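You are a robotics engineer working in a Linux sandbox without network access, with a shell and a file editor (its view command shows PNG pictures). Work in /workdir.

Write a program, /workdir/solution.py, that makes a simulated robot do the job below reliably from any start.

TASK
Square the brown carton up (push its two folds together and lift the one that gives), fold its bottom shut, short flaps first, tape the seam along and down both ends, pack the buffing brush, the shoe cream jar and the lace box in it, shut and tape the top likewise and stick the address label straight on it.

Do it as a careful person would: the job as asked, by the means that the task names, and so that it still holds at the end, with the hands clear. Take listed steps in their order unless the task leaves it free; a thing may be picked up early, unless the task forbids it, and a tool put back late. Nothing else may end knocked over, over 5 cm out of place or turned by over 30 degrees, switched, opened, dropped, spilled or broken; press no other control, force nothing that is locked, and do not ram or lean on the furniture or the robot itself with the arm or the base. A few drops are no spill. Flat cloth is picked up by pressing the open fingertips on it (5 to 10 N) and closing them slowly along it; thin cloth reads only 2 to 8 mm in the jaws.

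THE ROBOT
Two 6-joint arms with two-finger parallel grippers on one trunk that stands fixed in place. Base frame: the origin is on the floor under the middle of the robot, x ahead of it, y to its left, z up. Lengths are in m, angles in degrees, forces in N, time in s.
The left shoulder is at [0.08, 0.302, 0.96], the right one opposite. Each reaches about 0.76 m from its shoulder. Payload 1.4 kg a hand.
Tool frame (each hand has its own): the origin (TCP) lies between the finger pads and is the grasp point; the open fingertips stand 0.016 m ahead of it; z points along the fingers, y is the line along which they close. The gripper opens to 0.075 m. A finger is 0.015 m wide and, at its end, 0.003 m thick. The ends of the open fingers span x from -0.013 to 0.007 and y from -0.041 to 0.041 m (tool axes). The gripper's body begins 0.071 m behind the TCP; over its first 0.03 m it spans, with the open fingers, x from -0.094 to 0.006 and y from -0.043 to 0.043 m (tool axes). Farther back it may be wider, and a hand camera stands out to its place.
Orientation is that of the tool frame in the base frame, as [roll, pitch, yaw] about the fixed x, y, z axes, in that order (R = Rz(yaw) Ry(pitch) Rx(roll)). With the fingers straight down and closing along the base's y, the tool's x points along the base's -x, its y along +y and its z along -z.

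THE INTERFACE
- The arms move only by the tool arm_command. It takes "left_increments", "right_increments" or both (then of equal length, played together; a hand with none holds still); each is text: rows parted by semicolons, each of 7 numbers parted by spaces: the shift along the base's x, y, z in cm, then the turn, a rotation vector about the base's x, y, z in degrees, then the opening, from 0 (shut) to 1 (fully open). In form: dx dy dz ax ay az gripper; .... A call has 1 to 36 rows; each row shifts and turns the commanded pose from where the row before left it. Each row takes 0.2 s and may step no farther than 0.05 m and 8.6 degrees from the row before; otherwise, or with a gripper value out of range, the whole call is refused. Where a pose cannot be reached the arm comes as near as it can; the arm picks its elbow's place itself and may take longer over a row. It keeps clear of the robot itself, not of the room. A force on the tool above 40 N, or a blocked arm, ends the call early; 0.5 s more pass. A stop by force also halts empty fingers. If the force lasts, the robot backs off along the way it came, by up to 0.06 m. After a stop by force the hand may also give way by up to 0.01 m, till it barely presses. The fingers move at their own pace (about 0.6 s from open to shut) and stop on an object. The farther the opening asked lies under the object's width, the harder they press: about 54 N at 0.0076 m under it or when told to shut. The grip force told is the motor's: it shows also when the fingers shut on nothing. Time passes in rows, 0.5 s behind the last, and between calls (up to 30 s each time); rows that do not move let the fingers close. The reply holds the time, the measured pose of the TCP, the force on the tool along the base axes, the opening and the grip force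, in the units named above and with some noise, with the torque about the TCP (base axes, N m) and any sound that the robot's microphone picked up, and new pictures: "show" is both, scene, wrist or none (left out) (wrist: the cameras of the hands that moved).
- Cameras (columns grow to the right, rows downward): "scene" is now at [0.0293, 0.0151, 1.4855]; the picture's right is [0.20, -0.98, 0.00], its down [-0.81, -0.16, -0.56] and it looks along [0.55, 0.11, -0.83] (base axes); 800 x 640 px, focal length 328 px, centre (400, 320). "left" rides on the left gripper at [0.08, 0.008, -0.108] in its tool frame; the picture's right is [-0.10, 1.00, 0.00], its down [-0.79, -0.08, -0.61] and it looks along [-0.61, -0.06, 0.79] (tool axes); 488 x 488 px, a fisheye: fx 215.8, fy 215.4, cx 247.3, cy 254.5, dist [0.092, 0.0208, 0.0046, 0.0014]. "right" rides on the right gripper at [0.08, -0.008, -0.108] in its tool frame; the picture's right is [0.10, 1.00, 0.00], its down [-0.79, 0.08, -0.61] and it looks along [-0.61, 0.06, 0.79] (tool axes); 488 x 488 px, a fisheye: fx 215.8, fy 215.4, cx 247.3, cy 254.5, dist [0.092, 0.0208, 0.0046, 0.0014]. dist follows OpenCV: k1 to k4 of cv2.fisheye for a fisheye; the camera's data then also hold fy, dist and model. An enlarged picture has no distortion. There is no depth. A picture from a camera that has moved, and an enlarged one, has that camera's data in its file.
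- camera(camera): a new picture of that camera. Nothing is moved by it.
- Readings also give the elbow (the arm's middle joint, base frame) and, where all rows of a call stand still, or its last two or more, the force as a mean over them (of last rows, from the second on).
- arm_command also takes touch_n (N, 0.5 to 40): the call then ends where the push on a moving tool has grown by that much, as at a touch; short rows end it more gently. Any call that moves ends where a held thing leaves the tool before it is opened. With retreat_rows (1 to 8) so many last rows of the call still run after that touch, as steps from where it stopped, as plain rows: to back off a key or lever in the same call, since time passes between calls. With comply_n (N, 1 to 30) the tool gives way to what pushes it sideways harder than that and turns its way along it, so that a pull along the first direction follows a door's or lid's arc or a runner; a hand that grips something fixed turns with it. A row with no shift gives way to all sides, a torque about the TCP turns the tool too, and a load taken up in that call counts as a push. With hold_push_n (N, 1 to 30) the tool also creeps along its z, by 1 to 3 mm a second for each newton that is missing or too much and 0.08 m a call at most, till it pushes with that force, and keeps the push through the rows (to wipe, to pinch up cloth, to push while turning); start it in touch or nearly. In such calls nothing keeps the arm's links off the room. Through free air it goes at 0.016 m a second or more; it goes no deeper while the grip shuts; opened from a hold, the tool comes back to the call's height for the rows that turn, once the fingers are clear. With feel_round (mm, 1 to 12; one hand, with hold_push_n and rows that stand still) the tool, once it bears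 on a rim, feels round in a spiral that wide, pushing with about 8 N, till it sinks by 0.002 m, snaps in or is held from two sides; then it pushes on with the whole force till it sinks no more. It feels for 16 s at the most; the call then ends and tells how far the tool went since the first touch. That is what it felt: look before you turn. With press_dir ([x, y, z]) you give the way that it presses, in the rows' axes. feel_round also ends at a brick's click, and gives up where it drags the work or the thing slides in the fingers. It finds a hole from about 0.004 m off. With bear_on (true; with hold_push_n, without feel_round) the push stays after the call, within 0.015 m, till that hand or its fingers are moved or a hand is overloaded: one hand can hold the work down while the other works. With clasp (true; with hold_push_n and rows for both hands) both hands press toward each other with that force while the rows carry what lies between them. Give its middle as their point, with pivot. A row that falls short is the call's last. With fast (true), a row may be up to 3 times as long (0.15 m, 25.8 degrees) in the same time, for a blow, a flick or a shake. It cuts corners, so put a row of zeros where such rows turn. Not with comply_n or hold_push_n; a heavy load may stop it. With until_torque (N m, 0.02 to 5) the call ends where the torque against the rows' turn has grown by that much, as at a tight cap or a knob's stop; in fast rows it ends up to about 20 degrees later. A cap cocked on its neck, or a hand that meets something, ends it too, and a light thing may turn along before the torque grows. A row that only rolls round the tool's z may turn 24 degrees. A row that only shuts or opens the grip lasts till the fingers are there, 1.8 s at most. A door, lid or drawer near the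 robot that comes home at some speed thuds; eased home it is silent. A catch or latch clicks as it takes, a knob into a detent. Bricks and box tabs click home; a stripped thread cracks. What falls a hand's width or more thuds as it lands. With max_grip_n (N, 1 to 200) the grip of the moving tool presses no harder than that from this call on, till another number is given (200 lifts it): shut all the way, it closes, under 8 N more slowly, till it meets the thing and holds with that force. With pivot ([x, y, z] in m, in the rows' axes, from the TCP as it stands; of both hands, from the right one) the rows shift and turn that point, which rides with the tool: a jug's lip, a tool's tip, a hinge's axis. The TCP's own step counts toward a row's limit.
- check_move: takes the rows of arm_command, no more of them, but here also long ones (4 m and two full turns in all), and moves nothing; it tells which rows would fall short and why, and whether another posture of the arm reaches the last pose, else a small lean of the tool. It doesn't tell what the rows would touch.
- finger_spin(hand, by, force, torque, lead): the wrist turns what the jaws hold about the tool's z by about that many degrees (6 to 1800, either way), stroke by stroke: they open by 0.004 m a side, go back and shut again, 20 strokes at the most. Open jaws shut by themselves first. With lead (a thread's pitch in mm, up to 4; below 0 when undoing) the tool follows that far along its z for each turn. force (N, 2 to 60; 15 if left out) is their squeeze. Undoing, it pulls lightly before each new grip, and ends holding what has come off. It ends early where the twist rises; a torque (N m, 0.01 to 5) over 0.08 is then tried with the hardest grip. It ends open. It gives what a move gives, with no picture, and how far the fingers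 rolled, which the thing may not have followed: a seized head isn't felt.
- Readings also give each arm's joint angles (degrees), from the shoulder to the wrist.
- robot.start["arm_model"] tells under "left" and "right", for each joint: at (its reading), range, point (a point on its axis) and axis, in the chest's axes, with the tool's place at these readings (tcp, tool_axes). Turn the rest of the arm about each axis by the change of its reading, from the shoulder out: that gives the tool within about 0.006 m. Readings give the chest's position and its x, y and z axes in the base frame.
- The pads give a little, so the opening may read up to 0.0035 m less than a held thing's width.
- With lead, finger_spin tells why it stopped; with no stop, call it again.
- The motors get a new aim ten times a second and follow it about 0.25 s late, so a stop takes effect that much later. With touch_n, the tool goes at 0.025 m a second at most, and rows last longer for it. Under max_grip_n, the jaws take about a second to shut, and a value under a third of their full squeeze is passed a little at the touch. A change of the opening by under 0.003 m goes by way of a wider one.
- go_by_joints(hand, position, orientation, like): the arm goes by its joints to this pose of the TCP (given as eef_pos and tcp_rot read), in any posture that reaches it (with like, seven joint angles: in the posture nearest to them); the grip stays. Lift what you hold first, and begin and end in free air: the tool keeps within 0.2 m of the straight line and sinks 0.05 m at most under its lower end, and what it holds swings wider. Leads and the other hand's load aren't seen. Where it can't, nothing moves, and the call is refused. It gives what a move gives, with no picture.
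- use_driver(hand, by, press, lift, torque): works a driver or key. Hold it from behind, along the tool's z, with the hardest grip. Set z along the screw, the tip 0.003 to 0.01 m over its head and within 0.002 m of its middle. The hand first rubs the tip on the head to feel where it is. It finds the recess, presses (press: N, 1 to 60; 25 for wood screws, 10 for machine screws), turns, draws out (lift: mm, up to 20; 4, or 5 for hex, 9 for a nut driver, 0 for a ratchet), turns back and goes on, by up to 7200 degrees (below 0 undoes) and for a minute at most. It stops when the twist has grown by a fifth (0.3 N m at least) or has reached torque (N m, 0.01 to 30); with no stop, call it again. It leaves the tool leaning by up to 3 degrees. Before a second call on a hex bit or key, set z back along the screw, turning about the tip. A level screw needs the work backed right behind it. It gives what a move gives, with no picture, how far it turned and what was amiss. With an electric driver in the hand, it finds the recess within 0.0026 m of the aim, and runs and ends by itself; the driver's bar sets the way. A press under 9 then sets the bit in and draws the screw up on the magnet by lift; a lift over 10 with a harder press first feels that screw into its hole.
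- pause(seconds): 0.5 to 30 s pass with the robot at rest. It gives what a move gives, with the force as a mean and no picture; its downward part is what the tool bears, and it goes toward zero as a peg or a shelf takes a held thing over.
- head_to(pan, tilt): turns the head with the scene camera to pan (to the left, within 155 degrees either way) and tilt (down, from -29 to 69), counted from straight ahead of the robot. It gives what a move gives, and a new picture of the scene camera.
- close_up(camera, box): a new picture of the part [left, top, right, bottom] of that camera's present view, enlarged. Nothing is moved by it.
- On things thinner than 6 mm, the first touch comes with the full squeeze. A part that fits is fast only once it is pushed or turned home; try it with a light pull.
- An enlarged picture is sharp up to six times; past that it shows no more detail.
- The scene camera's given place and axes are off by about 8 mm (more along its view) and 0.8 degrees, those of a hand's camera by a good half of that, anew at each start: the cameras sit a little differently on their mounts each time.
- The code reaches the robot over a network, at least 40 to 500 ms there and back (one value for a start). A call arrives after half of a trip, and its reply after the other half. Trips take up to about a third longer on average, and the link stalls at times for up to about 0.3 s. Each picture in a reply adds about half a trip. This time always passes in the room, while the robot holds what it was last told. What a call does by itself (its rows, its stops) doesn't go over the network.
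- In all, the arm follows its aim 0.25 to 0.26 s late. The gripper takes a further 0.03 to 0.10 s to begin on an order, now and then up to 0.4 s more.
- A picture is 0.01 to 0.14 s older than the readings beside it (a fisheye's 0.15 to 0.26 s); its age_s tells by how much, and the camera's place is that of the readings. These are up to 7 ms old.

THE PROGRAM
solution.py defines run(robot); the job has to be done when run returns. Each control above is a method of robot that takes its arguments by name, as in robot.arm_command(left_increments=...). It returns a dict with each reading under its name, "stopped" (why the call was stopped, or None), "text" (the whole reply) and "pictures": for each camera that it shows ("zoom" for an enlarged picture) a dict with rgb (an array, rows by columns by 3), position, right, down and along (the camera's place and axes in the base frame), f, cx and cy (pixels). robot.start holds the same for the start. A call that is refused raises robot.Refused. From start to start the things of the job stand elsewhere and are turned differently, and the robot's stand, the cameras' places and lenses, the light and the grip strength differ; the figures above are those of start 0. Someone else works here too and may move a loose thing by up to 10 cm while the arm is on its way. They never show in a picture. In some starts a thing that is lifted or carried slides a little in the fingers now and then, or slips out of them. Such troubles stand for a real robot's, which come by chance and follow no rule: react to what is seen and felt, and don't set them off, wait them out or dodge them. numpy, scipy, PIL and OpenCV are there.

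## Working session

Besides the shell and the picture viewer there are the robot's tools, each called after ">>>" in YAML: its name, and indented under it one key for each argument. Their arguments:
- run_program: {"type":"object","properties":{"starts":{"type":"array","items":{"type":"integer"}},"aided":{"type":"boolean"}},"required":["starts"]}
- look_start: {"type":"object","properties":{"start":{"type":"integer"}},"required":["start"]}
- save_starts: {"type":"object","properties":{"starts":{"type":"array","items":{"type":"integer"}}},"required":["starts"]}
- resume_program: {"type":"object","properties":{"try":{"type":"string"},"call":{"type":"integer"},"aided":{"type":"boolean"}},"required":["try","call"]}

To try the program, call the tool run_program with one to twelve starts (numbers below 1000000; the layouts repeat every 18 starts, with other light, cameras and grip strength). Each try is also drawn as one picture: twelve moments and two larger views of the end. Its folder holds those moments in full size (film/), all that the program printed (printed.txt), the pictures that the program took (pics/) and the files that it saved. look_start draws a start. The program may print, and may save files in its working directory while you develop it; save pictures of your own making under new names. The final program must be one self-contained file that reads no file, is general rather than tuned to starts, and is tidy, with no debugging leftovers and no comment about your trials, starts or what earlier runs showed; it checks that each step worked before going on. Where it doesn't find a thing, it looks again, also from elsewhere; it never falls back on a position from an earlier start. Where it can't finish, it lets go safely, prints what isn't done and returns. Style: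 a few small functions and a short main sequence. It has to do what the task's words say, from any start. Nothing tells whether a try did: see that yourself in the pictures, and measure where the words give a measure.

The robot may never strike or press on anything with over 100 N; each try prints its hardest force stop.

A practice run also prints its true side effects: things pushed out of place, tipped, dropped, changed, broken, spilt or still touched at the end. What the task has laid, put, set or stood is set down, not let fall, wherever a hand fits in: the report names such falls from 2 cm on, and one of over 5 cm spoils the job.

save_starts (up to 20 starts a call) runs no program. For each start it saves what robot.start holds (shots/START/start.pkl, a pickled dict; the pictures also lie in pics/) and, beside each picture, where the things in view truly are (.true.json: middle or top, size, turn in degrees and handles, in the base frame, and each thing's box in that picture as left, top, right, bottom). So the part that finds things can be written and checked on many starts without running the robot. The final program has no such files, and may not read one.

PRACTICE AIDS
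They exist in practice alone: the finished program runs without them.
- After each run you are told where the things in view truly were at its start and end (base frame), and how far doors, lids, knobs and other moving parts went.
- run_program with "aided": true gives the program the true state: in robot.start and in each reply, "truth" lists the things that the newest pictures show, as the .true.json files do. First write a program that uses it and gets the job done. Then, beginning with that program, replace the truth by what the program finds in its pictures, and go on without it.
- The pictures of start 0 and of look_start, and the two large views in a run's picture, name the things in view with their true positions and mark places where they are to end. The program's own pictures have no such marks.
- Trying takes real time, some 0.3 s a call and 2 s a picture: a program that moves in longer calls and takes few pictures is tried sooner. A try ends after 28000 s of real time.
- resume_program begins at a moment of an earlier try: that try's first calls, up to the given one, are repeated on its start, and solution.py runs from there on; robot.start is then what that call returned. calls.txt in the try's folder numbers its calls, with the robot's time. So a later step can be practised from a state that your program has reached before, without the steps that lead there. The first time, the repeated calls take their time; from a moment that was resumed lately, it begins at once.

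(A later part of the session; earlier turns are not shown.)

```bash
cd /workdir; cat runs/071_start14/log.txt | cut -c1-260; echo; sed -n 14,40p runs/071_start7/log.txt | cut -c1-200
```

```text
[1 t1] == 0 look over the table real 1
[98 t168]   locate flat carton  (420 -86 6) 0.96 0.01 
[99 t168]   locate flat carton  (423 -87 6) 0.96 0.00 
[100 t168]   locate flat carton  (423 -87 6) 0.97 0.01 
[100 t168]   locate tape gun  (557 -374 9) 0.91 0.00 
[101 t168]   locate tape gun  (556 -375 8) 0.98 0.00 
[101 t168]   locate shoe cream jar  (402 -527 -5) 0.82 0.00 true (402 -534 -166) z760 tilt 0
[102 t168]   locate shoe cream jar  (402 -529 -4) 0.95 0.00 true (402 -534 -166) z760 tilt 0
[102 t168]   locate buffing brush  (394 176 -2) 0.99 0.00 true (392 166 -3) z757 tilt 0
[103 t168]   locate buffing brush  (393 176 -3) 0.99 0.00 true (392 166 -3) z757 tilt 0
[103 t168]   locate lace box  (399 303 -48) 0.98 0.01 true (396 291 132) z752 tilt 0
[104 t168]   locate lace box  (399 302 -48) 0.99 0.00 true (396 291 132) z752 tilt 0
[104 t168]   locate address label  (522 247 -8) 0.99 0.00 true (518 237 -98) z815 tilt 0
[105 t168]   locate address label  (521 247 -8) 0.96 0.00 true (518 237 -98) z815 tilt 0
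[106 t187] == 1 make room real 229
[106 t187]   ease shoe cream jar 11.9
[106 t187]   ease shoe cream jar 11.9
[111 t196]   locate shoe cream jar wrist (406 -527 -4) 0.94 0.00 true (402 -534 -166) z760 tilt 0
[116 t204]   picked shoe cream jar gap 0.0492
[121 t212]   put (355 -510 -4)
[121 t212]   ease tape gun 13.6
[126 t221]   locate tape gun wrist (554 -378 7) 0.93 0.00 true (556 -381 8) z769 tilt 0
[131 t230]   picked tape gun gap 0.0219
[136 t241]   put (495 -480 -105)
[138 t246]   locate tape gun  None None true (487 -491 -105) z769 tilt 0
[142 t255]   locate tape gun  (487 -485 -106) 0.90 0.00 true (487 -491 -105) z769 tilt 0
[142 t255]   ease buffing brush 0.1
[142 t255]   ease buffing brush 0.1
[142 t255]   ease buffing brush 0.1
[142 t255]   ease buffing brush 0.1
[142 t255]   ease buffing brush 0.1
[142 t255]   ease buffing brush 0.1
[142 t255]   ease buffing brush 0.1
[142 t255]   ease buffing brush 0.1
[142 t255]   ease buffing brush 0.1
[142 t255]   ease buffing brush 0.1
[142 t255]   ease buffing brush 0.1
[142 t255]   ease buffing brush 0.1
[142 t255]   ease buffing brush 0.1
[142 t255]   ease buffing brush 0.1
[142 t255]   ease buffing brush 0.1
[142 t255]   ease buffing brush 0.1
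[142 t255]   ease buffing brush 0.1
[142 t255]   ease buffing brush 0.1
[142 t255]   ease buffing brush 0.1
[142 t255]   ease buffing brush 0.1
[142 t255]   ease buffing brush 0.1
[142 t255]   ease buffing brush 0.1
[142 t255]   ease buffing brush 0.1
[142 t255]   ease buffing brush 0.1
[142 t255]   ease buffing brush 0.1
[142 t255]   ease buffing brush 0.1
[142 t255]   ease buffing brush 0.1
[142 t255]   ease buffing brush 0.1
[142 t255]   ease buffing brush 0.1
[142 t255]   ease buffing brush 0.1
[142 t255]   ease buffing brush 0.1
[142 t255]   ease buffing brush -48.8
[142 t255]   ease buffing brush 0.1
[142 t255]   ease buffing brush 0.1
[142 t255]   ease buffing brush 0.1
[142 t255]   ease buffing brush 0.1
[142 t255]   ease buffing brush 0.1
[142 t255]   ease buffing brush 0.1
[142 t255]   ease buffing brush 0.1
[142 t255]   ease buffing brush 0.1
[142 t255]   ease buffing brush 0.1
[142 t255]   ease buffing brush 0.1
[142 t255]   ease buffing brush 0.1
[142 t255]   ease buffing brush 0.1
[142 t255]   ease buffing brush 0.1
[142 t255]   ease buffing brush 0.1
[142 t255]   ease buffing brush 0.1
[142 t255]   ease buffing brush 0.1
[142 t255]   ease buffing brush 0.1
[142 t255]   ease buffing brush 0.1
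[142 t255]   ease buffing brush 0.1
[142 t255]   ease buffing brush 0.1
[142 t255]   ease buffing brush 0.1
[142 t255]   ease buffing brush 0.1
[142 t255]   ease buffing brush 0.1
[142 t255]   ease buffing brush -49.2
[142 t255]   ease buffing brush 0.1
[142 t255]   ease buffing brush 0.1
[142 t255]   ease buffing brush 0.1
[142 t255]   ease buffing brush -46.9
[142 t255]   ease buffing brush 0.1
[142 t255]   ease buffing brush 0.1
[142 t255]   ease buffing brush 0.1
[142 t255]   ease buffing brush 0.1
[142 t255]   ease buffing brush 0.1
[142 t255]   ease buffing brush 0.1
[142 t255]   ease buffing brush 0.1
[142 t255]   ease buffing brush 0.1
[142 t255]   ease buffing brush 0.1
[142 t255]   ease buffing brush 0.1
[142 t255]   ease buffing brush 0.1
[142 t255]   ease buffing brush 0.1
[142 t255]   ease buffing brush 0.1
[142 t255]   ease buffing brush 0.1
[142 t255]   ease buffing brush 0.1
[142 t255]   ease buffing brush 0.1
[142 t255]   ease buffing brush 0.1
[142 t255]   ease buffing brush 0.1
[142 t255]   ease buffing brush 0.1
[142 t255]   ease buffing brush 0.1
[142 t255]   ease buffing brush 0.1
[142 t255]   ease buffing brush 0.1
[142 t255]   ease buffing brush 0.1
[142 t255]   ease buffing brush 0.1
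[142 t255]   ease buffing brush 0.1
[142 t255]   ease buffing brush 0.1
[142 t255]   ease buffing brush 0.1
[142 t255]   ease buffing brush 0.1
[142 t255]   ease buffing brush -49.5
[142 t255]   ease buffing brush 0.1
[142 t255]   ease buffing brush 0.1
[142 t255]   ease buffing brush 0.1
[142 t255]   ease buffing brush -47.3
[142 t255]   ease buffing brush -42.1
[142 t255]   ease buffing brush 0.1
[142 t255]   ease buffing brush 0.1
[142 t255]   ease buffing brush 0.1
[142 t255]   ease buffing brush 0.1
[142 t255]   ease buffing brush 0.1
[142 t255]   ease buffing brush 0.1
[142 t255]   ease buffing brush 0.1
[142 t255]   ease buffing brush 0.1
[142 t255]   ease buffing brush 0.1
[142 t255]   ease buffing brush 0.1
[142 t255]   ease buffing brush 0.1
[142 t255]   ease buffing brush 0.1
[142 t255]   ease buffing brush -46.0
[142 t255]   ease buffing brush -45.0
[142 t255]   ease buffing brush 0.1
[142 t255]   ease buffing brush 0.1
[142 t255]   ease buffing brush 0.1
[142 t255]   ease buffing brush 0.1
[142 t255]   ease buffing brush 0.1
[142 t255]   ease buffing brush 0.1
[142 t255]   ease buffing brush 0.1
[142 t255]   ease buffing brush -49.8
[142 t255]   ease buffing brush -51.8
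[142 t255]   ease buffing brush -50.8
[142 t255]   ease buffing brush 0.1
[142 t255]   ease buffing brush -43.5
[142 t255]   ease buffing brush -47.7
[142 t255]   ease buffing brush -42.1
[142 t255]   ease buffing brush 0.1
[142 t255]   ease buffing brush 0.1
[142 t255]   ease buffing brush 0.1
[142 t255]   ease buffing brush 0.1
[142 t255]   ease buffing brush 0.1
[142 t255]   ease buffing brush 0.1
[142 t255]   ease buffing brush 0.1
[142 t255]   ease buffing brush 0.1
[142 t255]   ease buffing brush 0.1
[142 t255]   ease buffing brush 0.1
[142 t255]   ease buffing brush 0.1
[142 t255]   ease buffing brush 0.1
[142 t255]   ease buffing brush 0.1
[142 t255]   ease buffing brush -42.1
[142 t255]   ease buffing brush -45.7
[142 t255]   ease buffing brush -45.5
[142 t255]   ease buffing brush -42.1
[142 t255]   ease buffing brush 0.1
[142 t255]   ease buffing brush 0.1
[142 t255]   ease buffing brush 0.1
[142 t255]   ease buffing brush 0.1
[142 t255]   ease buffing brush 0.1
[142 t255]   ease buffing brush 0.1
[142 t255]   ease buffing brush 0.1
[142 t255]   ease buffing brush -42.1
[142 t255]   ease buffing brush -47.9
[142 t255]   ease buffing brush -43.2
[142 t255]   ease buffing brush -1.4
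[142 t255]   ease buffing brush 0.1
[142 t255]   ease buffing brush 0.1
[142 t255]   ease buffing brush 0.1
[142 t255]   ease buffing brush -50.1
[142 t255]   ease buffing brush -43.3
[142 t255]   ease buffing brush -48.0
[142 t255]   ease buffing brush -42.1
[142 t255]   ease buffing brush -51.5
[142 t255]   ease buffing brush 0.1
[142 t255]   ease buffing brush -42.1
[142 t255]   ease buffing brush -42.1
[142 t255]   ease buffing brush -45.3
[142 t255]   ease buffing brush -45.9
[142 t255]   ease buffing brush -42.1
[142 t255]   ease buffing brush -42.1
[142 t255]   ease buffing brush -50.3
[142 t255]   ease buffing brush -2.5
[142 t255]   ease buffing brush 0.1
[142 t255]   ease buffing brush -43.8
[142 t255]   ease buffing brush -42.1
[142 t255]   ease buffing brush -44.1
[142 t255]   ease buffing brush 0.1
[142 t255]   ease buffing brush -42.1
[142 t255]   ease buffing brush -47.5
[142 t255]   ease buffing brush -43.7
[142 t255]   ease buffing brush -42.1
[142 t255]   ease buffing brush 0.1
[142 t255]   ease buffing brush 0.1
[142 t255]   ease buffing brush 0.1
[142 t255]   ease buffing brush -43.0
[142 t255]   ease buffing brush -48.4
[142 t255]   ease buffing brush -42.1
[142 t255]   ease buffing brush 0.1
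[142 t255]   ease buffing brush -49.8
[142 t255]   ease buffing brush -42.1
[142 t255]   ease buffing brush -42.1
[142 t255]   ease buffing brush -42.1
[142 t255]   ease buffing brush -42.1
[142 t255]   ease buffing brush -45.0
[142 t255]   ease buffing brush -46.3
[142 t255]   ease buffing brush -42.1
[142 t255]   ease buffing brush -42.1
[142 t255]   ease buffing brush 0.1
[142 t255]   ease buffing brush 0.1
[142 t255]   ease buffing brush 0.1
[142 t255]   ease buffing brush -42.1
[142 t255]   ease buffing brush -42.1
[142 t255]   ease buffing brush -47.1
[142 t255]   ease buffing brush -44.1
[142 t255]   ease buffing brush -42.1
[142 t255]   ease buffing brush -42.1
[142 t255]   ease buffing brush 0.1
[142 t255]   ease buffing brush -42.1
[142 t255]   ease buffing brush -51.0
[142 t255]   ease buffing brush -49.3
[142 t255]   ease buffing brush -42.1
[142 t255]   ease buffing brush -42.1
[142 t255]   ease buffing brush 0.1
[142 t255]   ease buffing brush -99.0
[142 t255]   ease buffing brush -42.1
[142 t255]   ease buffing brush -44.7
[142 t255]   ease buffing brush -46.7
[142 t255]   ease buffing brush -42.1
[142 t255]   ease buffing brush -99.0
[142 t255]   ease buffing brush 0.1
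[142 t255]   ease buffing brush -99.0
[142 t255]   ease buffing brush -42.1
[142 t255]   ease buffing brush -46.8
[142 t255]   ease buffing brush -44.6
[142 t255]   ease buffing brush -42.1
[142 t255]   ease buffing brush -99.0
[142 t255]   ease buffing brush -42.1
[142 t255]   ease buffing brush 0.1
[142 t255]   ease buffing brush -48.9
[142 t255]   ease buffing brush -42.4
[142 t255]   ease buffing brush -42.1
[142 t255]   ease buffing brush 0.1
[142 t255]   ease buffing brush -42.1
[142 t255]   ease buffing brush -99.0
[142 t255]   ease buffing brush -42.1
[142 t255]   ease buffing brush -46.4
[142 t255]   ease buffing brush -45.0
[142 t255]   ease buffing brush -42.1
[142 t255]   ease buffing brush -99.0
[142 t255]   ease buffing brush -51.3
[142 t255]   ease buffing brush -48.5
[142 t255]   ease buffing brush -42.9
[142 t255]   ease buffing brush -42.1
[142 t255]   ease buffing brush 0.1
[142 t255]   ease buffing brush -42.1
[142 t255]   ease buffing brush 0.1
[142 t255]   ease buffing brush -48.1
[142 t255]   ease buffing brush -43.4
[142 t255]   ease buffing brush -99.0
[142 t255]   ease buffing brush 0.1
[142 t255]   ease buffing brush -42.1
[142 t255]   ease buffing brush 0.1
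[142 t255]   ease buffing brush 0.1
[142 t255]   ease buffing brush 0.1
[142 t255]   ease buffing brush 0.1
[142 t255]   ease buffing brush 0.1
[142 t255]   ease buffing brush 0.1
[142 t255]   ease buffing brush 0.1
[142 t255]   ease buffing brush -42.1
[142 t255]   ease buffing brush 0.1
[142 t255]   ease buffing brush 0.1
[142 t255]   ease buffing brush 0.1
[142 t255]   ease buffing brush -42.1
[142 t255]   ease buffing brush 0.1
[142 t255]   ease buffing brush 0.1
[142 t255]   ease buffing brush 0.1
[142 t255]   ease buffing brush 0.1
[142 t255]   ease buffing brush -42.1
[142 t255]   ease buffing brush 0.1
[142 t255]   ease buffing brush -42.1
[142 t255]   ease buffing brush -99.0
[142 t255]   ease buffing brush 0.1
[142 t255]   ease buffing brush -42.1
[142 t255]   ease buffing brush 0.1
[142 t255]   ease buffing brush 0.1
[142 t255]   ease buffing brush 0.1
[142 t255]   ease buffing brush 0.1
[142 t255]   ease buffing brush 0.1
[142 t255]   ease buffing brush -42.1
[142 t255]   ease buffing brush -42.1
[142 t255]   ease buffing brush -99.0
[142 t255]   ease buffing brush 0.1
[142 t255]   ease buffing brush 0.1
[142 t255]   ease buffing brush 0.1
[142 t255]   ease buffing brush -42.1
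[142 t255]   ease buffing brush 0.1
[142 t255]   ease buffing brush -42.1
[142 t255]   ease buffing brush 0.1
[142 t255]   ease buffing brush 0.1
[142 t255]   ease buffing brush -42.1
[142 t255]   ease buffing brush 0.1
[142 t255]   ease buffing brush 0.1
[142 t255]   ease buffing brush 0.1
[142 t255]   ease buffing brush -42.1
[142 t255]   ease buffing brush 0.1
[142 t255]   ease buffing brush 0.1
[142 t255]   ease buffing brush -42.1
[142 t255]   ease buffing brush -42.1
[142 t255]   ease buffing brush 0.1
[142 t255]   ease buffing brush 0.1
[142 t255]   ease buffing brush 0.1
[142 t255]   ease buffing brush 0.1
[142 t255]   ease buffing brush 0.1
[142 t255]   ease buffing brush -42.1
[142 t255]   ease buffing brush 0.1
[142 t255]   ease buffing brush 0.1
[142 t255]   ease buffing brush 0.1
[142 t255]   ease buffing brush 0.1
[142 t255]   ease buffing brush 0.1
[142 t255]   ease buffing brush 0.1
[142 t255]   ease buffing brush 0.1
[142 t255]   ease buffing brush 0.1
[142 t255]   ease buffing brush 0.1
[142 t255]   ease buffing brush 0.1
[142 t255]   ease buffing brush 0.1
[142 t255]   ease buffing brush -42.1
[142 t255]   ease buffing brush 0.1
[142 t255]   ease buffing brush 0.1
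[142 t255]   ease buffing brush 0.1
[142 t255]   ease buffing brush -42.1
[142 t255]   ease buffing brush 0.1
[142 t255]   ease buffing brush 0.1
[142 t255]   ease buffing brush 0.1
[142 t255]   ease buffing brush 0.1
[142 t255]   ease buffing brush 0.1
[142 t255]   ease buffing brush 0.1
[142 t255]   ease buffing brush 0.1
[142 t255]   ease buffing brush 0.1
[142 t255]   ease buffing brush 0.1
[142 t255]   ease buffing brush 0.1
[142 t255]   ease buffing brush 0.1
[142 t255]   ease buffing brush 0.1
[142 t255]   ease buffing brush 0.1
[142 t255]   ease buffing brush 0.1
[142 t255]   ease buffing brush 0.1
[142 t255]   ease buffing brush 0.1
[142 t255]   ease buffing brush 0.1
[142 t255]   ease buffing brush 0.1
[142 t255]   ease buffing brush 0.1
[142 t255]   ease buffing brush 0.1
[142 t255]   ease buffing brush 0.1
[142 t255]   ease buffing brush 0.1
[142 t255]   ease buffing brush -42.1
[142 t255]   ease buffing brush 0.1
[142 t255]   ease buffing brush 0.1
[142 t255]   ease buffing brush 0.1
[142 t255]   ease buffing brush 0.1
[142 t255]   ease buffing brush 0.1
[142 t255]   ease buffing brush 0.1
[142 t255]   ease buffing brush 0.1
[142 t255]   ease buffing brush 0.1
[142 t255]   ease buffing brush 0.1
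[142 t255]   ease buffing brush 0.1
[142 t255]   ease buffing brush 0.1
[142 t255]   ease buffing brush 0.1
[142 t255]   ease buffing brush -52.2
[142 t255]   ease buffing brush -42.1
[142 t255]   ease buffing brush 0.1
[142 t255]   ease buffing brush -42.1
[142 t255]   ease buffing brush 0.1
[142 t255]   ease buffing brush 0.1
[142 t255]   ease buffing brush 0.1
[142 t255]   ease buffing brush 0.1
[142 t255]   ease buffing brush 0.1
[142 t255]   ease buffing brush 0.1
[142 t255]   ease buffing brush 0.1
[142 t255]   ease buffing brush -51.6
[142 t255]   ease buffing brush 0.1
[142 t255]   ease buffing brush -42.1
< truncated lines 391-395 >
...1.1
[142 t255]   ease buffing brush 0.1
[142 t255]   ease buffing brush -42.1
[142 t255]   ease buffing brush -99.0
[142 t255]   ease buffing brush 0.1
[142 t255]   ease buffing brush 0.1
[142 t255]   ease buffing brush -50.6
[142 t255]   ease buffing brush 0.1
[142 t255]   ease buffing brush 0.1
[142 t255]   ease buffing brush -42.1
[142 t255]   ease buffing brush 0.1
[142 t255]   ease buffing brush -42.1
[142 t255]   ease buffing brush 0.1
[142 t255]   ease buffing brush 0.1
[142 t255]   ease buffing brush -99.0
[142 t255]   ease buffing brush -50.1
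[142 t255]   ease buffing brush 0.1
[142 t255]   ease buffing brush -42.1
[142 t255]   ease buffing brush 0.1
[142 t255]   ease buffing brush -42.1
[142 t255]   ease buffing brush 0.1
[142 t255]   ease buffing brush -49.7
[142 t255]   ease buffing brush 0.1
[142 t255]   ease buffing brush 0.1
[142 t255]   ease buffing brush 0.1
[142 t255]   ease buffing brush -42.1
[142 t255]   ease buffing brush 0.1
[142 t255]   ease buffing brush 0.1
[142 t255]   ease buffing brush 0.1
[142 t255]   ease buffing brush -42.1
[142 t255]   ease buffing brush 0.1
[142 t255]   ease buffing brush -53.5
[142 t255]   ease buffing brush -42.1
[142 t255]   ease buffing brush -99.0
[142 t255]   ease buffing brush 0.1
[142 t255]   ease buffing brush 0.1
[142 t255]   ease buffing brush 0.1
[142 t255]   ease buffing brush 0.1
[142 t255]   ease buffing brush 0.1
[142 t255]   ease buffing brush 0.1
[142 t255]   ease buffing brush 0.1
[142 t255]   ease buffing brush 0.1
[142 t255]   ease buffing brush -99.0
[142 t255]   ease buffing brush 0.1
[142 t255]   ease buffing brush 0.1
[142 t255]   ease buffing brush 0.1
[142 t255]   ease buffing brush 0.1
[142 t255]   ease buffing brush 0.1
[142 t255]   ease buffing brush 0.1
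[142 t255]   ease buffing brush 0.1
[142 t255]   ease buffing brush 0.1
[142 t255]   ease buffing brush 0.1
[142 t255]   ease buffing brush -0.9
[142 t255]   ease buffing brush 0.1
[142 t255]   ease buffing brush 0.1
[142 t255]   ease buffing brush 0.1
[142 t255]   ease buffing brush 0.1
[142 t255]   ease buffing brush 0.1
[142 t255]   ease buffing brush 0.1
[142 t255]   ease buffing brush 0.1
[142 t255]   ease buffing brush -42.2
[142 t255]   ease buffing brush 0.1
[142 t255]   ease buffing brush -53.3
[142 t255]   ease buffing brush 0.1
[142 t255]   ease buffing brush 0.1
[142 t255]   ease buffing brush -52.9
[142 t255]   ease buffing brush -42.1
[142 t255]   ease buffing brush -42.1
[142 t255]   ease buffing brush -42.1
[142 t255]   ease buffing brush 0.1
[142 t255]   ease buffing brush -42.1
[142 t255]   ease buffing brush 0.1
[142 t255]   ease buffing brush 0.1
[142 t255]   ease buffing brush -42.1
[142 t255]   ease buffing brush 0.1
[142 t255]   ease buffing brush 0.1
[142 t255]   ease buffing brush 0.1
[142 t255]   ease buffing brush 0.1
[142 t255]   ease buffing brush -42.1
[142 t255]   ease buffing brush 0.1
[142 t255]   ease buffing brush 0.1
[142 t255]   ease buffing brush -53.1
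[142 t255]   ease buffing brush -99.0
[142 t255]   ease buffing brush 0.1
[142 t255]   ease buffing brush 0.1
[142 t255]   ease buffing brush 0.1
[142 t255]   ease buffing brush 0.1
[142 t255]   ease buffing brush 0.1
[142 t255]   ease buffing brush 0.1
[142 t255]   ease buffing brush -42.1
[142 t255]   ease buffing brush 0.1
[142 t255]   ease buffing brush 0.1
[142 t255]   ease buffing brush 0.1
[142 t255]   ease buffing brush 0.1
[142 t255]   ease buffing brush 0.1
[142 t255]   ease buffing brush 0.1
[142 t255]   ease buffing brush 0.1
[142 t255]   ease buffing brush 0.1
[142 t255]   ease buffing brush 0.1
[142 t255]   ease buffing brush 0.1
[142 t255]   ease buffing brush 0.1
[142 t255]   ease buffing brush 0.1
[142 t255]   ease buffing brush -99.0
[142 t255]   ease buffing brush 0.1
[142 t255]   ease buffing brush 0.1
[142 t255]   ease buffing brush 0.1
[142 t255]   ease buffing brush 0.1
[142 t255]   ease buffing brush 0.1
[142 t255]   ease buffing brush 0.1
[142 t255]   ease buffing brush 0.1
[142 t255]   ease buffing brush -42.1
[142 t255]   ease buffing brush 0.1
[142 t255]   ease buffing brush -99.0
[142 t255]   ease buffing brush 0.1
[142 t255]   ease buffing brush -42.1
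[142 t255]   ease buffing brush 0.1
[142 t255]   ease buffing brush -42.1
[142 t255]   ease buffing brush -42.1
[142 t255]   ease buffing brush 0.1
[142 t255]   ease buffing brush 0.1
[142 t255]   ease buffing brush 0.1
[142 t255]   ease buffing brush 0.1
[142 t255]   ease buffing brush -42.1
[142 t255]   ease buffing brush 0.1
[142 t255]   ease buffing brush 0.1
[142 t255]   ease buffing brush 0.1
[142 t255]   ease buffing brush -42.1
[142 t255]   ease buffing brush 0.1
[142 t255]   ease buffing brush 0.1
[142 t255]   ease buffing brush 0.1
[142 t255]   ease buffing brush -42.1
[142 t255]   ease buffing brush -42.1
[142 t255]   ease buffing brush -42.1
[142 t255]   ease buffing brush 0.1
[142 t255]   ease buffing brush 0.1
[142 t255]   ease buffing brush -42.1
[142 t255]   ease buffing brush 0.1
[142 t255]   ease buffing brush 0.1
[142 t255]   ease buffing brush 0.1
[142 t255]   ease buffing brush 0.1
[142 t255]   ease buffing brush -99.0
[142 t255]   ease buffing brush 0.1
[142 t255]   ease buffing brush 0.1
[142 t255]   ease buffing brush 0.1
[142 t255]   ease buffing brush 0.1
[142 t255]   ease buffing brush 0.1
[142 t255]   ease buffing brush 0.1
[142 t255]   ease buffing brush 0.1
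[142 t255]   ease buffing brush -42.1
[142 t255]   ease buffing brush 0.1
[142 t255]   ease buffing brush 0.1
[142 t255]   ease buffing brush 0.1
[142 t255]   ease buffing brush 0.1
[142 t255]   ease buffing brush 0.1
[142 t255]   ease buffing brush 0.1
[142 t255]   ease buffing brush 0.1
[142 t255]   ease buffing brush 0.1
[142 t255]   ease buffing brush 0.1
[142 t255]   ease buffing brush 0.1
[142 t255]   ease buffing brush 0.1
[142 t255]   ease buffing brush -42.1
[142 t255]   ease buffing brush 0.1
[142 t255]   ease buffing brush -2.2
[142 t255]   ease buffing brush 0.1
[142 t255]   ease buffing brush 0.1
[142 t255]   ease buffing brush 0.1
[142 t255]   ease buffing brush 0.1
[142 t255]   ease buffing brush 0.1
[142 t255]   ease buffing brush 0.1
[142 t255]   ease buffing brush 0.1
[142 t255]   ease buffing brush 0.1
[142 t255]   ease buffing brush 0.1
[142 t255]   ease buffing brush 0.1
[142 t255]   ease buffing brush 0.1
[142 t255]   ease buffing brush 0.1
[142 t255]   ease buffing brush 0.1
[142 t255]   ease buffing brush 0.1
[142 t255]   ease buffing brush 0.1
[142 t255]   ease buffing brush 0.1
[142 t255]   ease buffing brush 0.1
[142 t255]   ease buffing brush 0.1
[142 t255]   ease buffing brush 0.1
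[142 t255]   ease buffing brush 0.1
[142 t255]   ease buffing brush -42.1
[142 t255]   ease buffing brush 0.1
[142 t255]   ease buffing brush 0.1
[142 t255]   ease buffing brush 0.1
[142 t255]   ease buffing brush 0.1
[142 t255]   ease buffing brush -42.1
[142 t255]   ease buffing brush 0.1
[142 t255]   ease buffing brush 0.1
[142 t255]   ease buffing brush 0.1
[142 t255]   ease buffing brush 0.1
[142 t255]   ease buffing brush 0.1
[142 t255]   ease buffing brush 0.1
[142 t255]   ease buffing brush 0.1
[142 t255]   ease buffing brush 0.1
[142 t255]   ease buffing brush 0.1
[142 t255]   ease buffing brush 0.1
[142 t255]   ease buffing brush 0.1
[142 t255]   ease buffing brush 0.1
[142 t255]   ease buffing brush 0.1
[142 t255]   ease buffing brush 0.1
[142 t255]   ease buffing brush 0.1
[142 t255]   ease buffing brush 0.1
[142 t255]   ease buffing brush 0.1
[142 t255]   ease buffing brush 0.1
[142 t255]   ease buffing brush 0.1
[142 t255]   ease buffing brush 0.1
[142 t255]   ease buffing brush 0.1
[142 t255]   ease buffing brush 0.1
[142 t255]   ease buffing brush 0.1
[142 t255]   ease buffing brush 0.1
[142 t255]   ease buffing brush 0.1
[142 t255]   ease buffing brush 0.1
[142 t255]   ease buffing brush 0.1
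[142 t255]   ease buffing brush 0.1
[142 t255]   ease buffing brush 0.1
[142 t255]   ease buffing brush 0.1
[142 t255]   ease buffing brush 0.1
[142 t255]   ease buffing brush 0.1
[142 t255]   ease buffing brush 0.1
[142 t255]   ease buffing brush 0.1
[142 t255]   ease buffing brush 0.1
[142 t255]   ease buffing brush 0.1
[142 t255]   ease buffing brush 0.1
[142 t255]   ease buffing brush 0.1
[142 t255]   ease buffing brush 0.1
[142 t255]   ease buffing brush -42.1
[142 t255]   ease buffing brush 0.1
[142 t255]   ease buffing brush 0.1
[142 t255]   ease buffing brush 0.1
[142 t255]   ease buffing brush 0.1
[142 t255]   ease buffing brush 0.1
[142 t255]   ease buffing brush -54.0
[142 t255]   ease buffing brush 0.1
[142 t255]   ease buffing brush 0.1
[142 t255]   ease buffing brush -42.1
[142 t255]   ease buffing brush 0.1
[142 t255]   ease buffing brush 0.1
[142 t255]   ease buffing brush 0.1
[142 t255]   ease buffing brush 0.1
[142 t255]   ease buffing brush 0.1
[142 t255]   ease buffing brush -53.4
[142 t255]   ease buffing brush -42.1
[142 t255]   ease buffing brush 0.1
[142 t255]   ease buffing brush 0.1
[142 t255]   ease buffing brush 0.1
[142 t255]   ease buffing brush 0.1
[142 t255]   ease buffing brush -42.1
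[142 t255]   ease buffing brush -42.1
[142 t255]   ease buffing brush 0.1
[142 t255]   ease buffing brush 0.1
[142 t255]   ease buffing brush 0.1
[142 t255]   ease buffing brush 0.1
[142 t255]   ease buffing brush -52.8
[142 t255]   ease buffing brush 0.1
[142 t255]   ease buffing brush -54.9
[142 t255]   ease buffing brush 0.1
[142 t255]   ease buffing brush -42.1
[142 t255]   ease buffing brush -99.0
[142 t255]   ease buffing brush 0.1
[142 t255]   ease buffing brush 0.1
[142 t255]   ease buffing brush 0.1
[142 t255]   ease buffing brush 0.1
[142 t255]   ease buffing brush 0.1
[142 t255]   ease buffing brush -52.3
[142 t255]   ease buffing brush 0.1
[142 t255]   ease buffing brush 0.1
[142 t255]   ease buffing brush -42.1
[142 t255]   ease buffing brush -99.0
[142 t255]   ease buffing brush 0.1
[142 t255]   ease buffing brush -51.8
[142 t255]   ease buffing brush -42.1
[142 t255]   ease buffing brush 0.1
[142 t255]   ease buffing brush 0.1
[142 t255]   ease buffing brush -55.2
[142 t255]   ease buffing brush -42.1
[142 t255]   ease buffing brush 0.1
[142 t255]   ease buffing brush 0.1
[142 t255]   ease buffing brush 0.1
[142 t255]   ease buffing brush -51.3
[142 t255]   ease buffing brush 0.1
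[142 t255]   ease buffing brush 0.1
[142 t255]   ease buffing brush 0.1
[142 t255]   ease buffing brush 0.1
[142 t255]   ease buffing brush -99.0
[142 t255]   ease buffing brush -42.1
[142 t255]   ease buffing brush 0.1
[142 t255]   ease buffing brush 0.1
[142 t255]   ease buffing brush 0.1
[142 t255]   ease buffing brush 0.1
[142 t255]   ease buffing brush 0.1
[142 t255]   ease buffing brush 0.1
[142 t255]   ease buffing brush -42.1
[142 t255]   ease buffing brush 0.1
[142 t255]   ease buffing brush 0.1
[142 t255]   ease buffing brush 0.1
[142 t255]   ease buffing brush 0.1
[142 t255]   ease buffing brush -99.0
[142 t255]   ease buffing brush 0.1
[142 t255]   ease buffing brush 0.1
[142 t255]   ease buffing brush 0.1
[142 t255]   ease buffing brush 0.1
[142 t255]   ease buffing brush 0.1
[142 t255]   ease buffing brush 0.1
[142 t255]   ease buffing brush 0.1
[142 t255]   ease buffing brush -42.1
[142 t255]   ease buffing brush -55.1
[142 t255]   ease buffing brush -42.1
[142 t255]   ease buffing brush 0.1
[142 t255]   ease buffing brush -99.0
[142 t255]   ease buffing brush 0.1
[142 t255]   ease buffing brush 0.1
[142 t255]   ease buffing brush 0.1
[142 t255]   ease buffing brush -42.1
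[142 t255]   ease buffing brush 0.1
[142 t255]   ease buffing brush 0.1
[142 t255]   ease buffing brush 0.1
[142 t255]   ease buffing brush 0.1
[142 t255]   ease buffing brush 0.1
[142 t255]   ease buffing brush 0.1
[142 t255]   ease buffing brush 0.1
[142 t255]   ease buffing brush -42.1
[142 t255]   ease buffing brush -42.1
[142 t255]   ease buffing brush -42.1
[142 t255]   ease buffing brush -42.1
[142 t255]   ease buffing brush -99.0
[142 t255]   ease buffing brush 0.1
[142 t255]   ease buffing brush 0.1
[142 t255]   ease buffing brush 0.1
[142 t255]   ease buffing brush 0.1
[142 t255]   ease buffing brush 0.1
[142 t255]   ease buffing brush 0.1
[142 t255]   ease buffing brush 0.1
[142 t255]   ease buffing brush 0.1
[142 t255]   ease buffing brush 0.1
[142 t255]   ease buffing brush -42.1
[142 t255]   ease buffing brush -42.1
[142 t255]   ease buffing brush -42.1
[142 t255]   ease buffing brush -42.1
[142 t255]   ease buffing brush -42.1
[142 t255]   ease buffing brush -42.1
[142 t255]   ease buffing brush -99.0
[142 t255]   ease lace box 10.8
[142 t255]   ease lace box 10.8
[147 t266]   locate lace box wrist (398 300 -48) 1.00 0.00 true (396 291 132) z752 tilt 0
[151 t274]   picked lace box gap 0.0438
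[156 t283]   put (400 360 12)
[157 t285] == 2 square the carton up real 346
[158 t285]   locate flat carton  (424 -87 6) 0.97 0.01 
[166 t300]   locate flat carton  (404 -57 1) 0.97 0.01 
[178 t324]   cracked, table 0.7415 l 393 70 776 lag 4 59 -24 | r 384 30 882 lag 3 -123 -52
[184 t338] FAILED square the carton up   File "solution.py", line 238, in command    q = self.solve(self.p, self.R)  File "solution.py", line 229, in solve    require(q is not None, f'the {self.hand} arm cannot reach so far')    ~~~~~~~^^^^^^^^^^^^^^^^^^^^^^^^
[184 t338]  l 386 226 937 lag 1 -1 3 | r 379 96 860 lag 2 17 3
[185 t338] true (408 61 -1) z742 tilt 0 Kw:178

[105 t176]   locate address label  (430 345 -1) 0.94 0.00 true (428 343 -91) z815 tilt 0
[106 t194] == 1 make room real 236
[106 t194]   ease shoe cream jar 11.9
[106 t194]   ease shoe cream jar 11.9
[111 t203]   locate shoe cream jar wrist None None true (468 -390 88) z760 tilt 0
[112 t203]   locate shoe cream jar  None None true (468 -390 88) z760 tilt 0
[116 t218]   locate shoe cream jar  (471 -397 3) 0.85 0.00 true (468 -390 88) z760 tilt 0
[117 t219]   ease shoe cream jar 11.9
[121 t227]   locate shoe cream jar wrist None None true (468 -390 88) z760 tilt 0
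[122 t227]   locate shoe cream jar  None None true (468 -390 88) z760 tilt 0
[126 t241]   locate shoe cream jar  (471 -397 3) 0.85 0.00 true (468 -390 88) z760 tilt 0
[127 t243]   ease shoe cream jar 11.9
[132 t251]   locate shoe cream jar wrist None None true (468 -390 88) z760 tilt 0
[133 t251]   locate shoe cream jar  None None true (468 -390 88) z760 tilt 0
[137 t266]   locate shoe cream jar  (471 -397 3) 0.84 0.00 true (468 -390 88) z760 tilt 0
[138 t267]   ease shoe cream jar 11.9
[142 t275]   locate shoe cream jar wrist None None true (468 -390 88) z760 tilt 0
[143 t275]   locate shoe cream jar  None None true (468 -390 88) z760 tilt 0
[147 t289]   locate shoe cream jar  (471 -397 3) 0.85 0.00 true (468 -390 88) z760 tilt 0
[148 t290] FAILED make room   File "solution.py", line 966, in shift    put(job, pick(job, thing, grasps, goal).hand, goal)             ~~~~^^^^^^^^^^^^^^^^^^^^^^^^^^  File "solution.py", line 1595, i
[148 t290]  l 306 331 970 lag -2 -0 0 | r 288 -334 973 lag 1 2 1
[149 t290] Kw:178
```

```bash
cd /workdir; ls; ls src dev runs | head -150; wc -l src/*
```

```text
__pycache__
dev
pics
runs
shots
solution.py
src
start0
v
dev:
arms.py
ba0.py
ba1.py
ba2.py
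build.sh
cal.py
chk.py
clr.py
fl.py
fp.py
geo.py
gun.py
hand.py
hook.py
kin0.py
lay.py
lay2.py
lay3.py
layouts.pkl
lf.py
lib.py
lib_old.py
mk.sh
mont.py
off.py
pk.py
rect.py
res.sh
sq.py
st.py
ta.py
tc.py
tf.py
tp.py

runs:
002_start8
003_start8
004_start8
005_start8
006_start8
007_start8
008_start8
009_start8
010_start8
011_start8
012_start8
013_start8
014_start14
015_start14
016_start14
017_start14
018_start14
019_start4
020_start14
021_start14
022_start103
022_start14
023_start14
024_start14
025_start14
026_start14
027_start14
028_start14
029_start14
030_start14
031_start14
032_start14
033_start14
034_start14
035_start14
036_start14
037_start14
038_start14
039_start14
040_start14
041_start14
041_start21
041_start4
041_start8
042_start14
043_start14
044_start14
045_start14
046_start14
047_start14
048_start14
049_start14
050_start14
051_start14
052_start14
053_start14
054_start14
055_start14
056_start14
057_start14
058_start14
059_start14
060_start14
061_start14
062_start14
063_start14
064_start14
065_start14
066_start14
067_start14
068_start14
069_start14
070_start0
070_start1
070_start10
070_start12
070_start13
070_start14
070_start15
070_start16
070_start17
070_start3
070_start6
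070_start7
071_start14
071_start6
071_start7

src:
00_geometry.py
10_arms.py
20_cameras.py
30_find.py
40_job.py
50_carton.py
60_tape.py
70_main.py
   94 src/00_geometry.py
  290 src/10_arms.py
  165 src/20_cameras.py
  205 src/30_find.py
  304 src/40_job.py
  299 src/50_carton.py
  167 src/60_tape.py
   34 src/70_main.py
 1558 total
```

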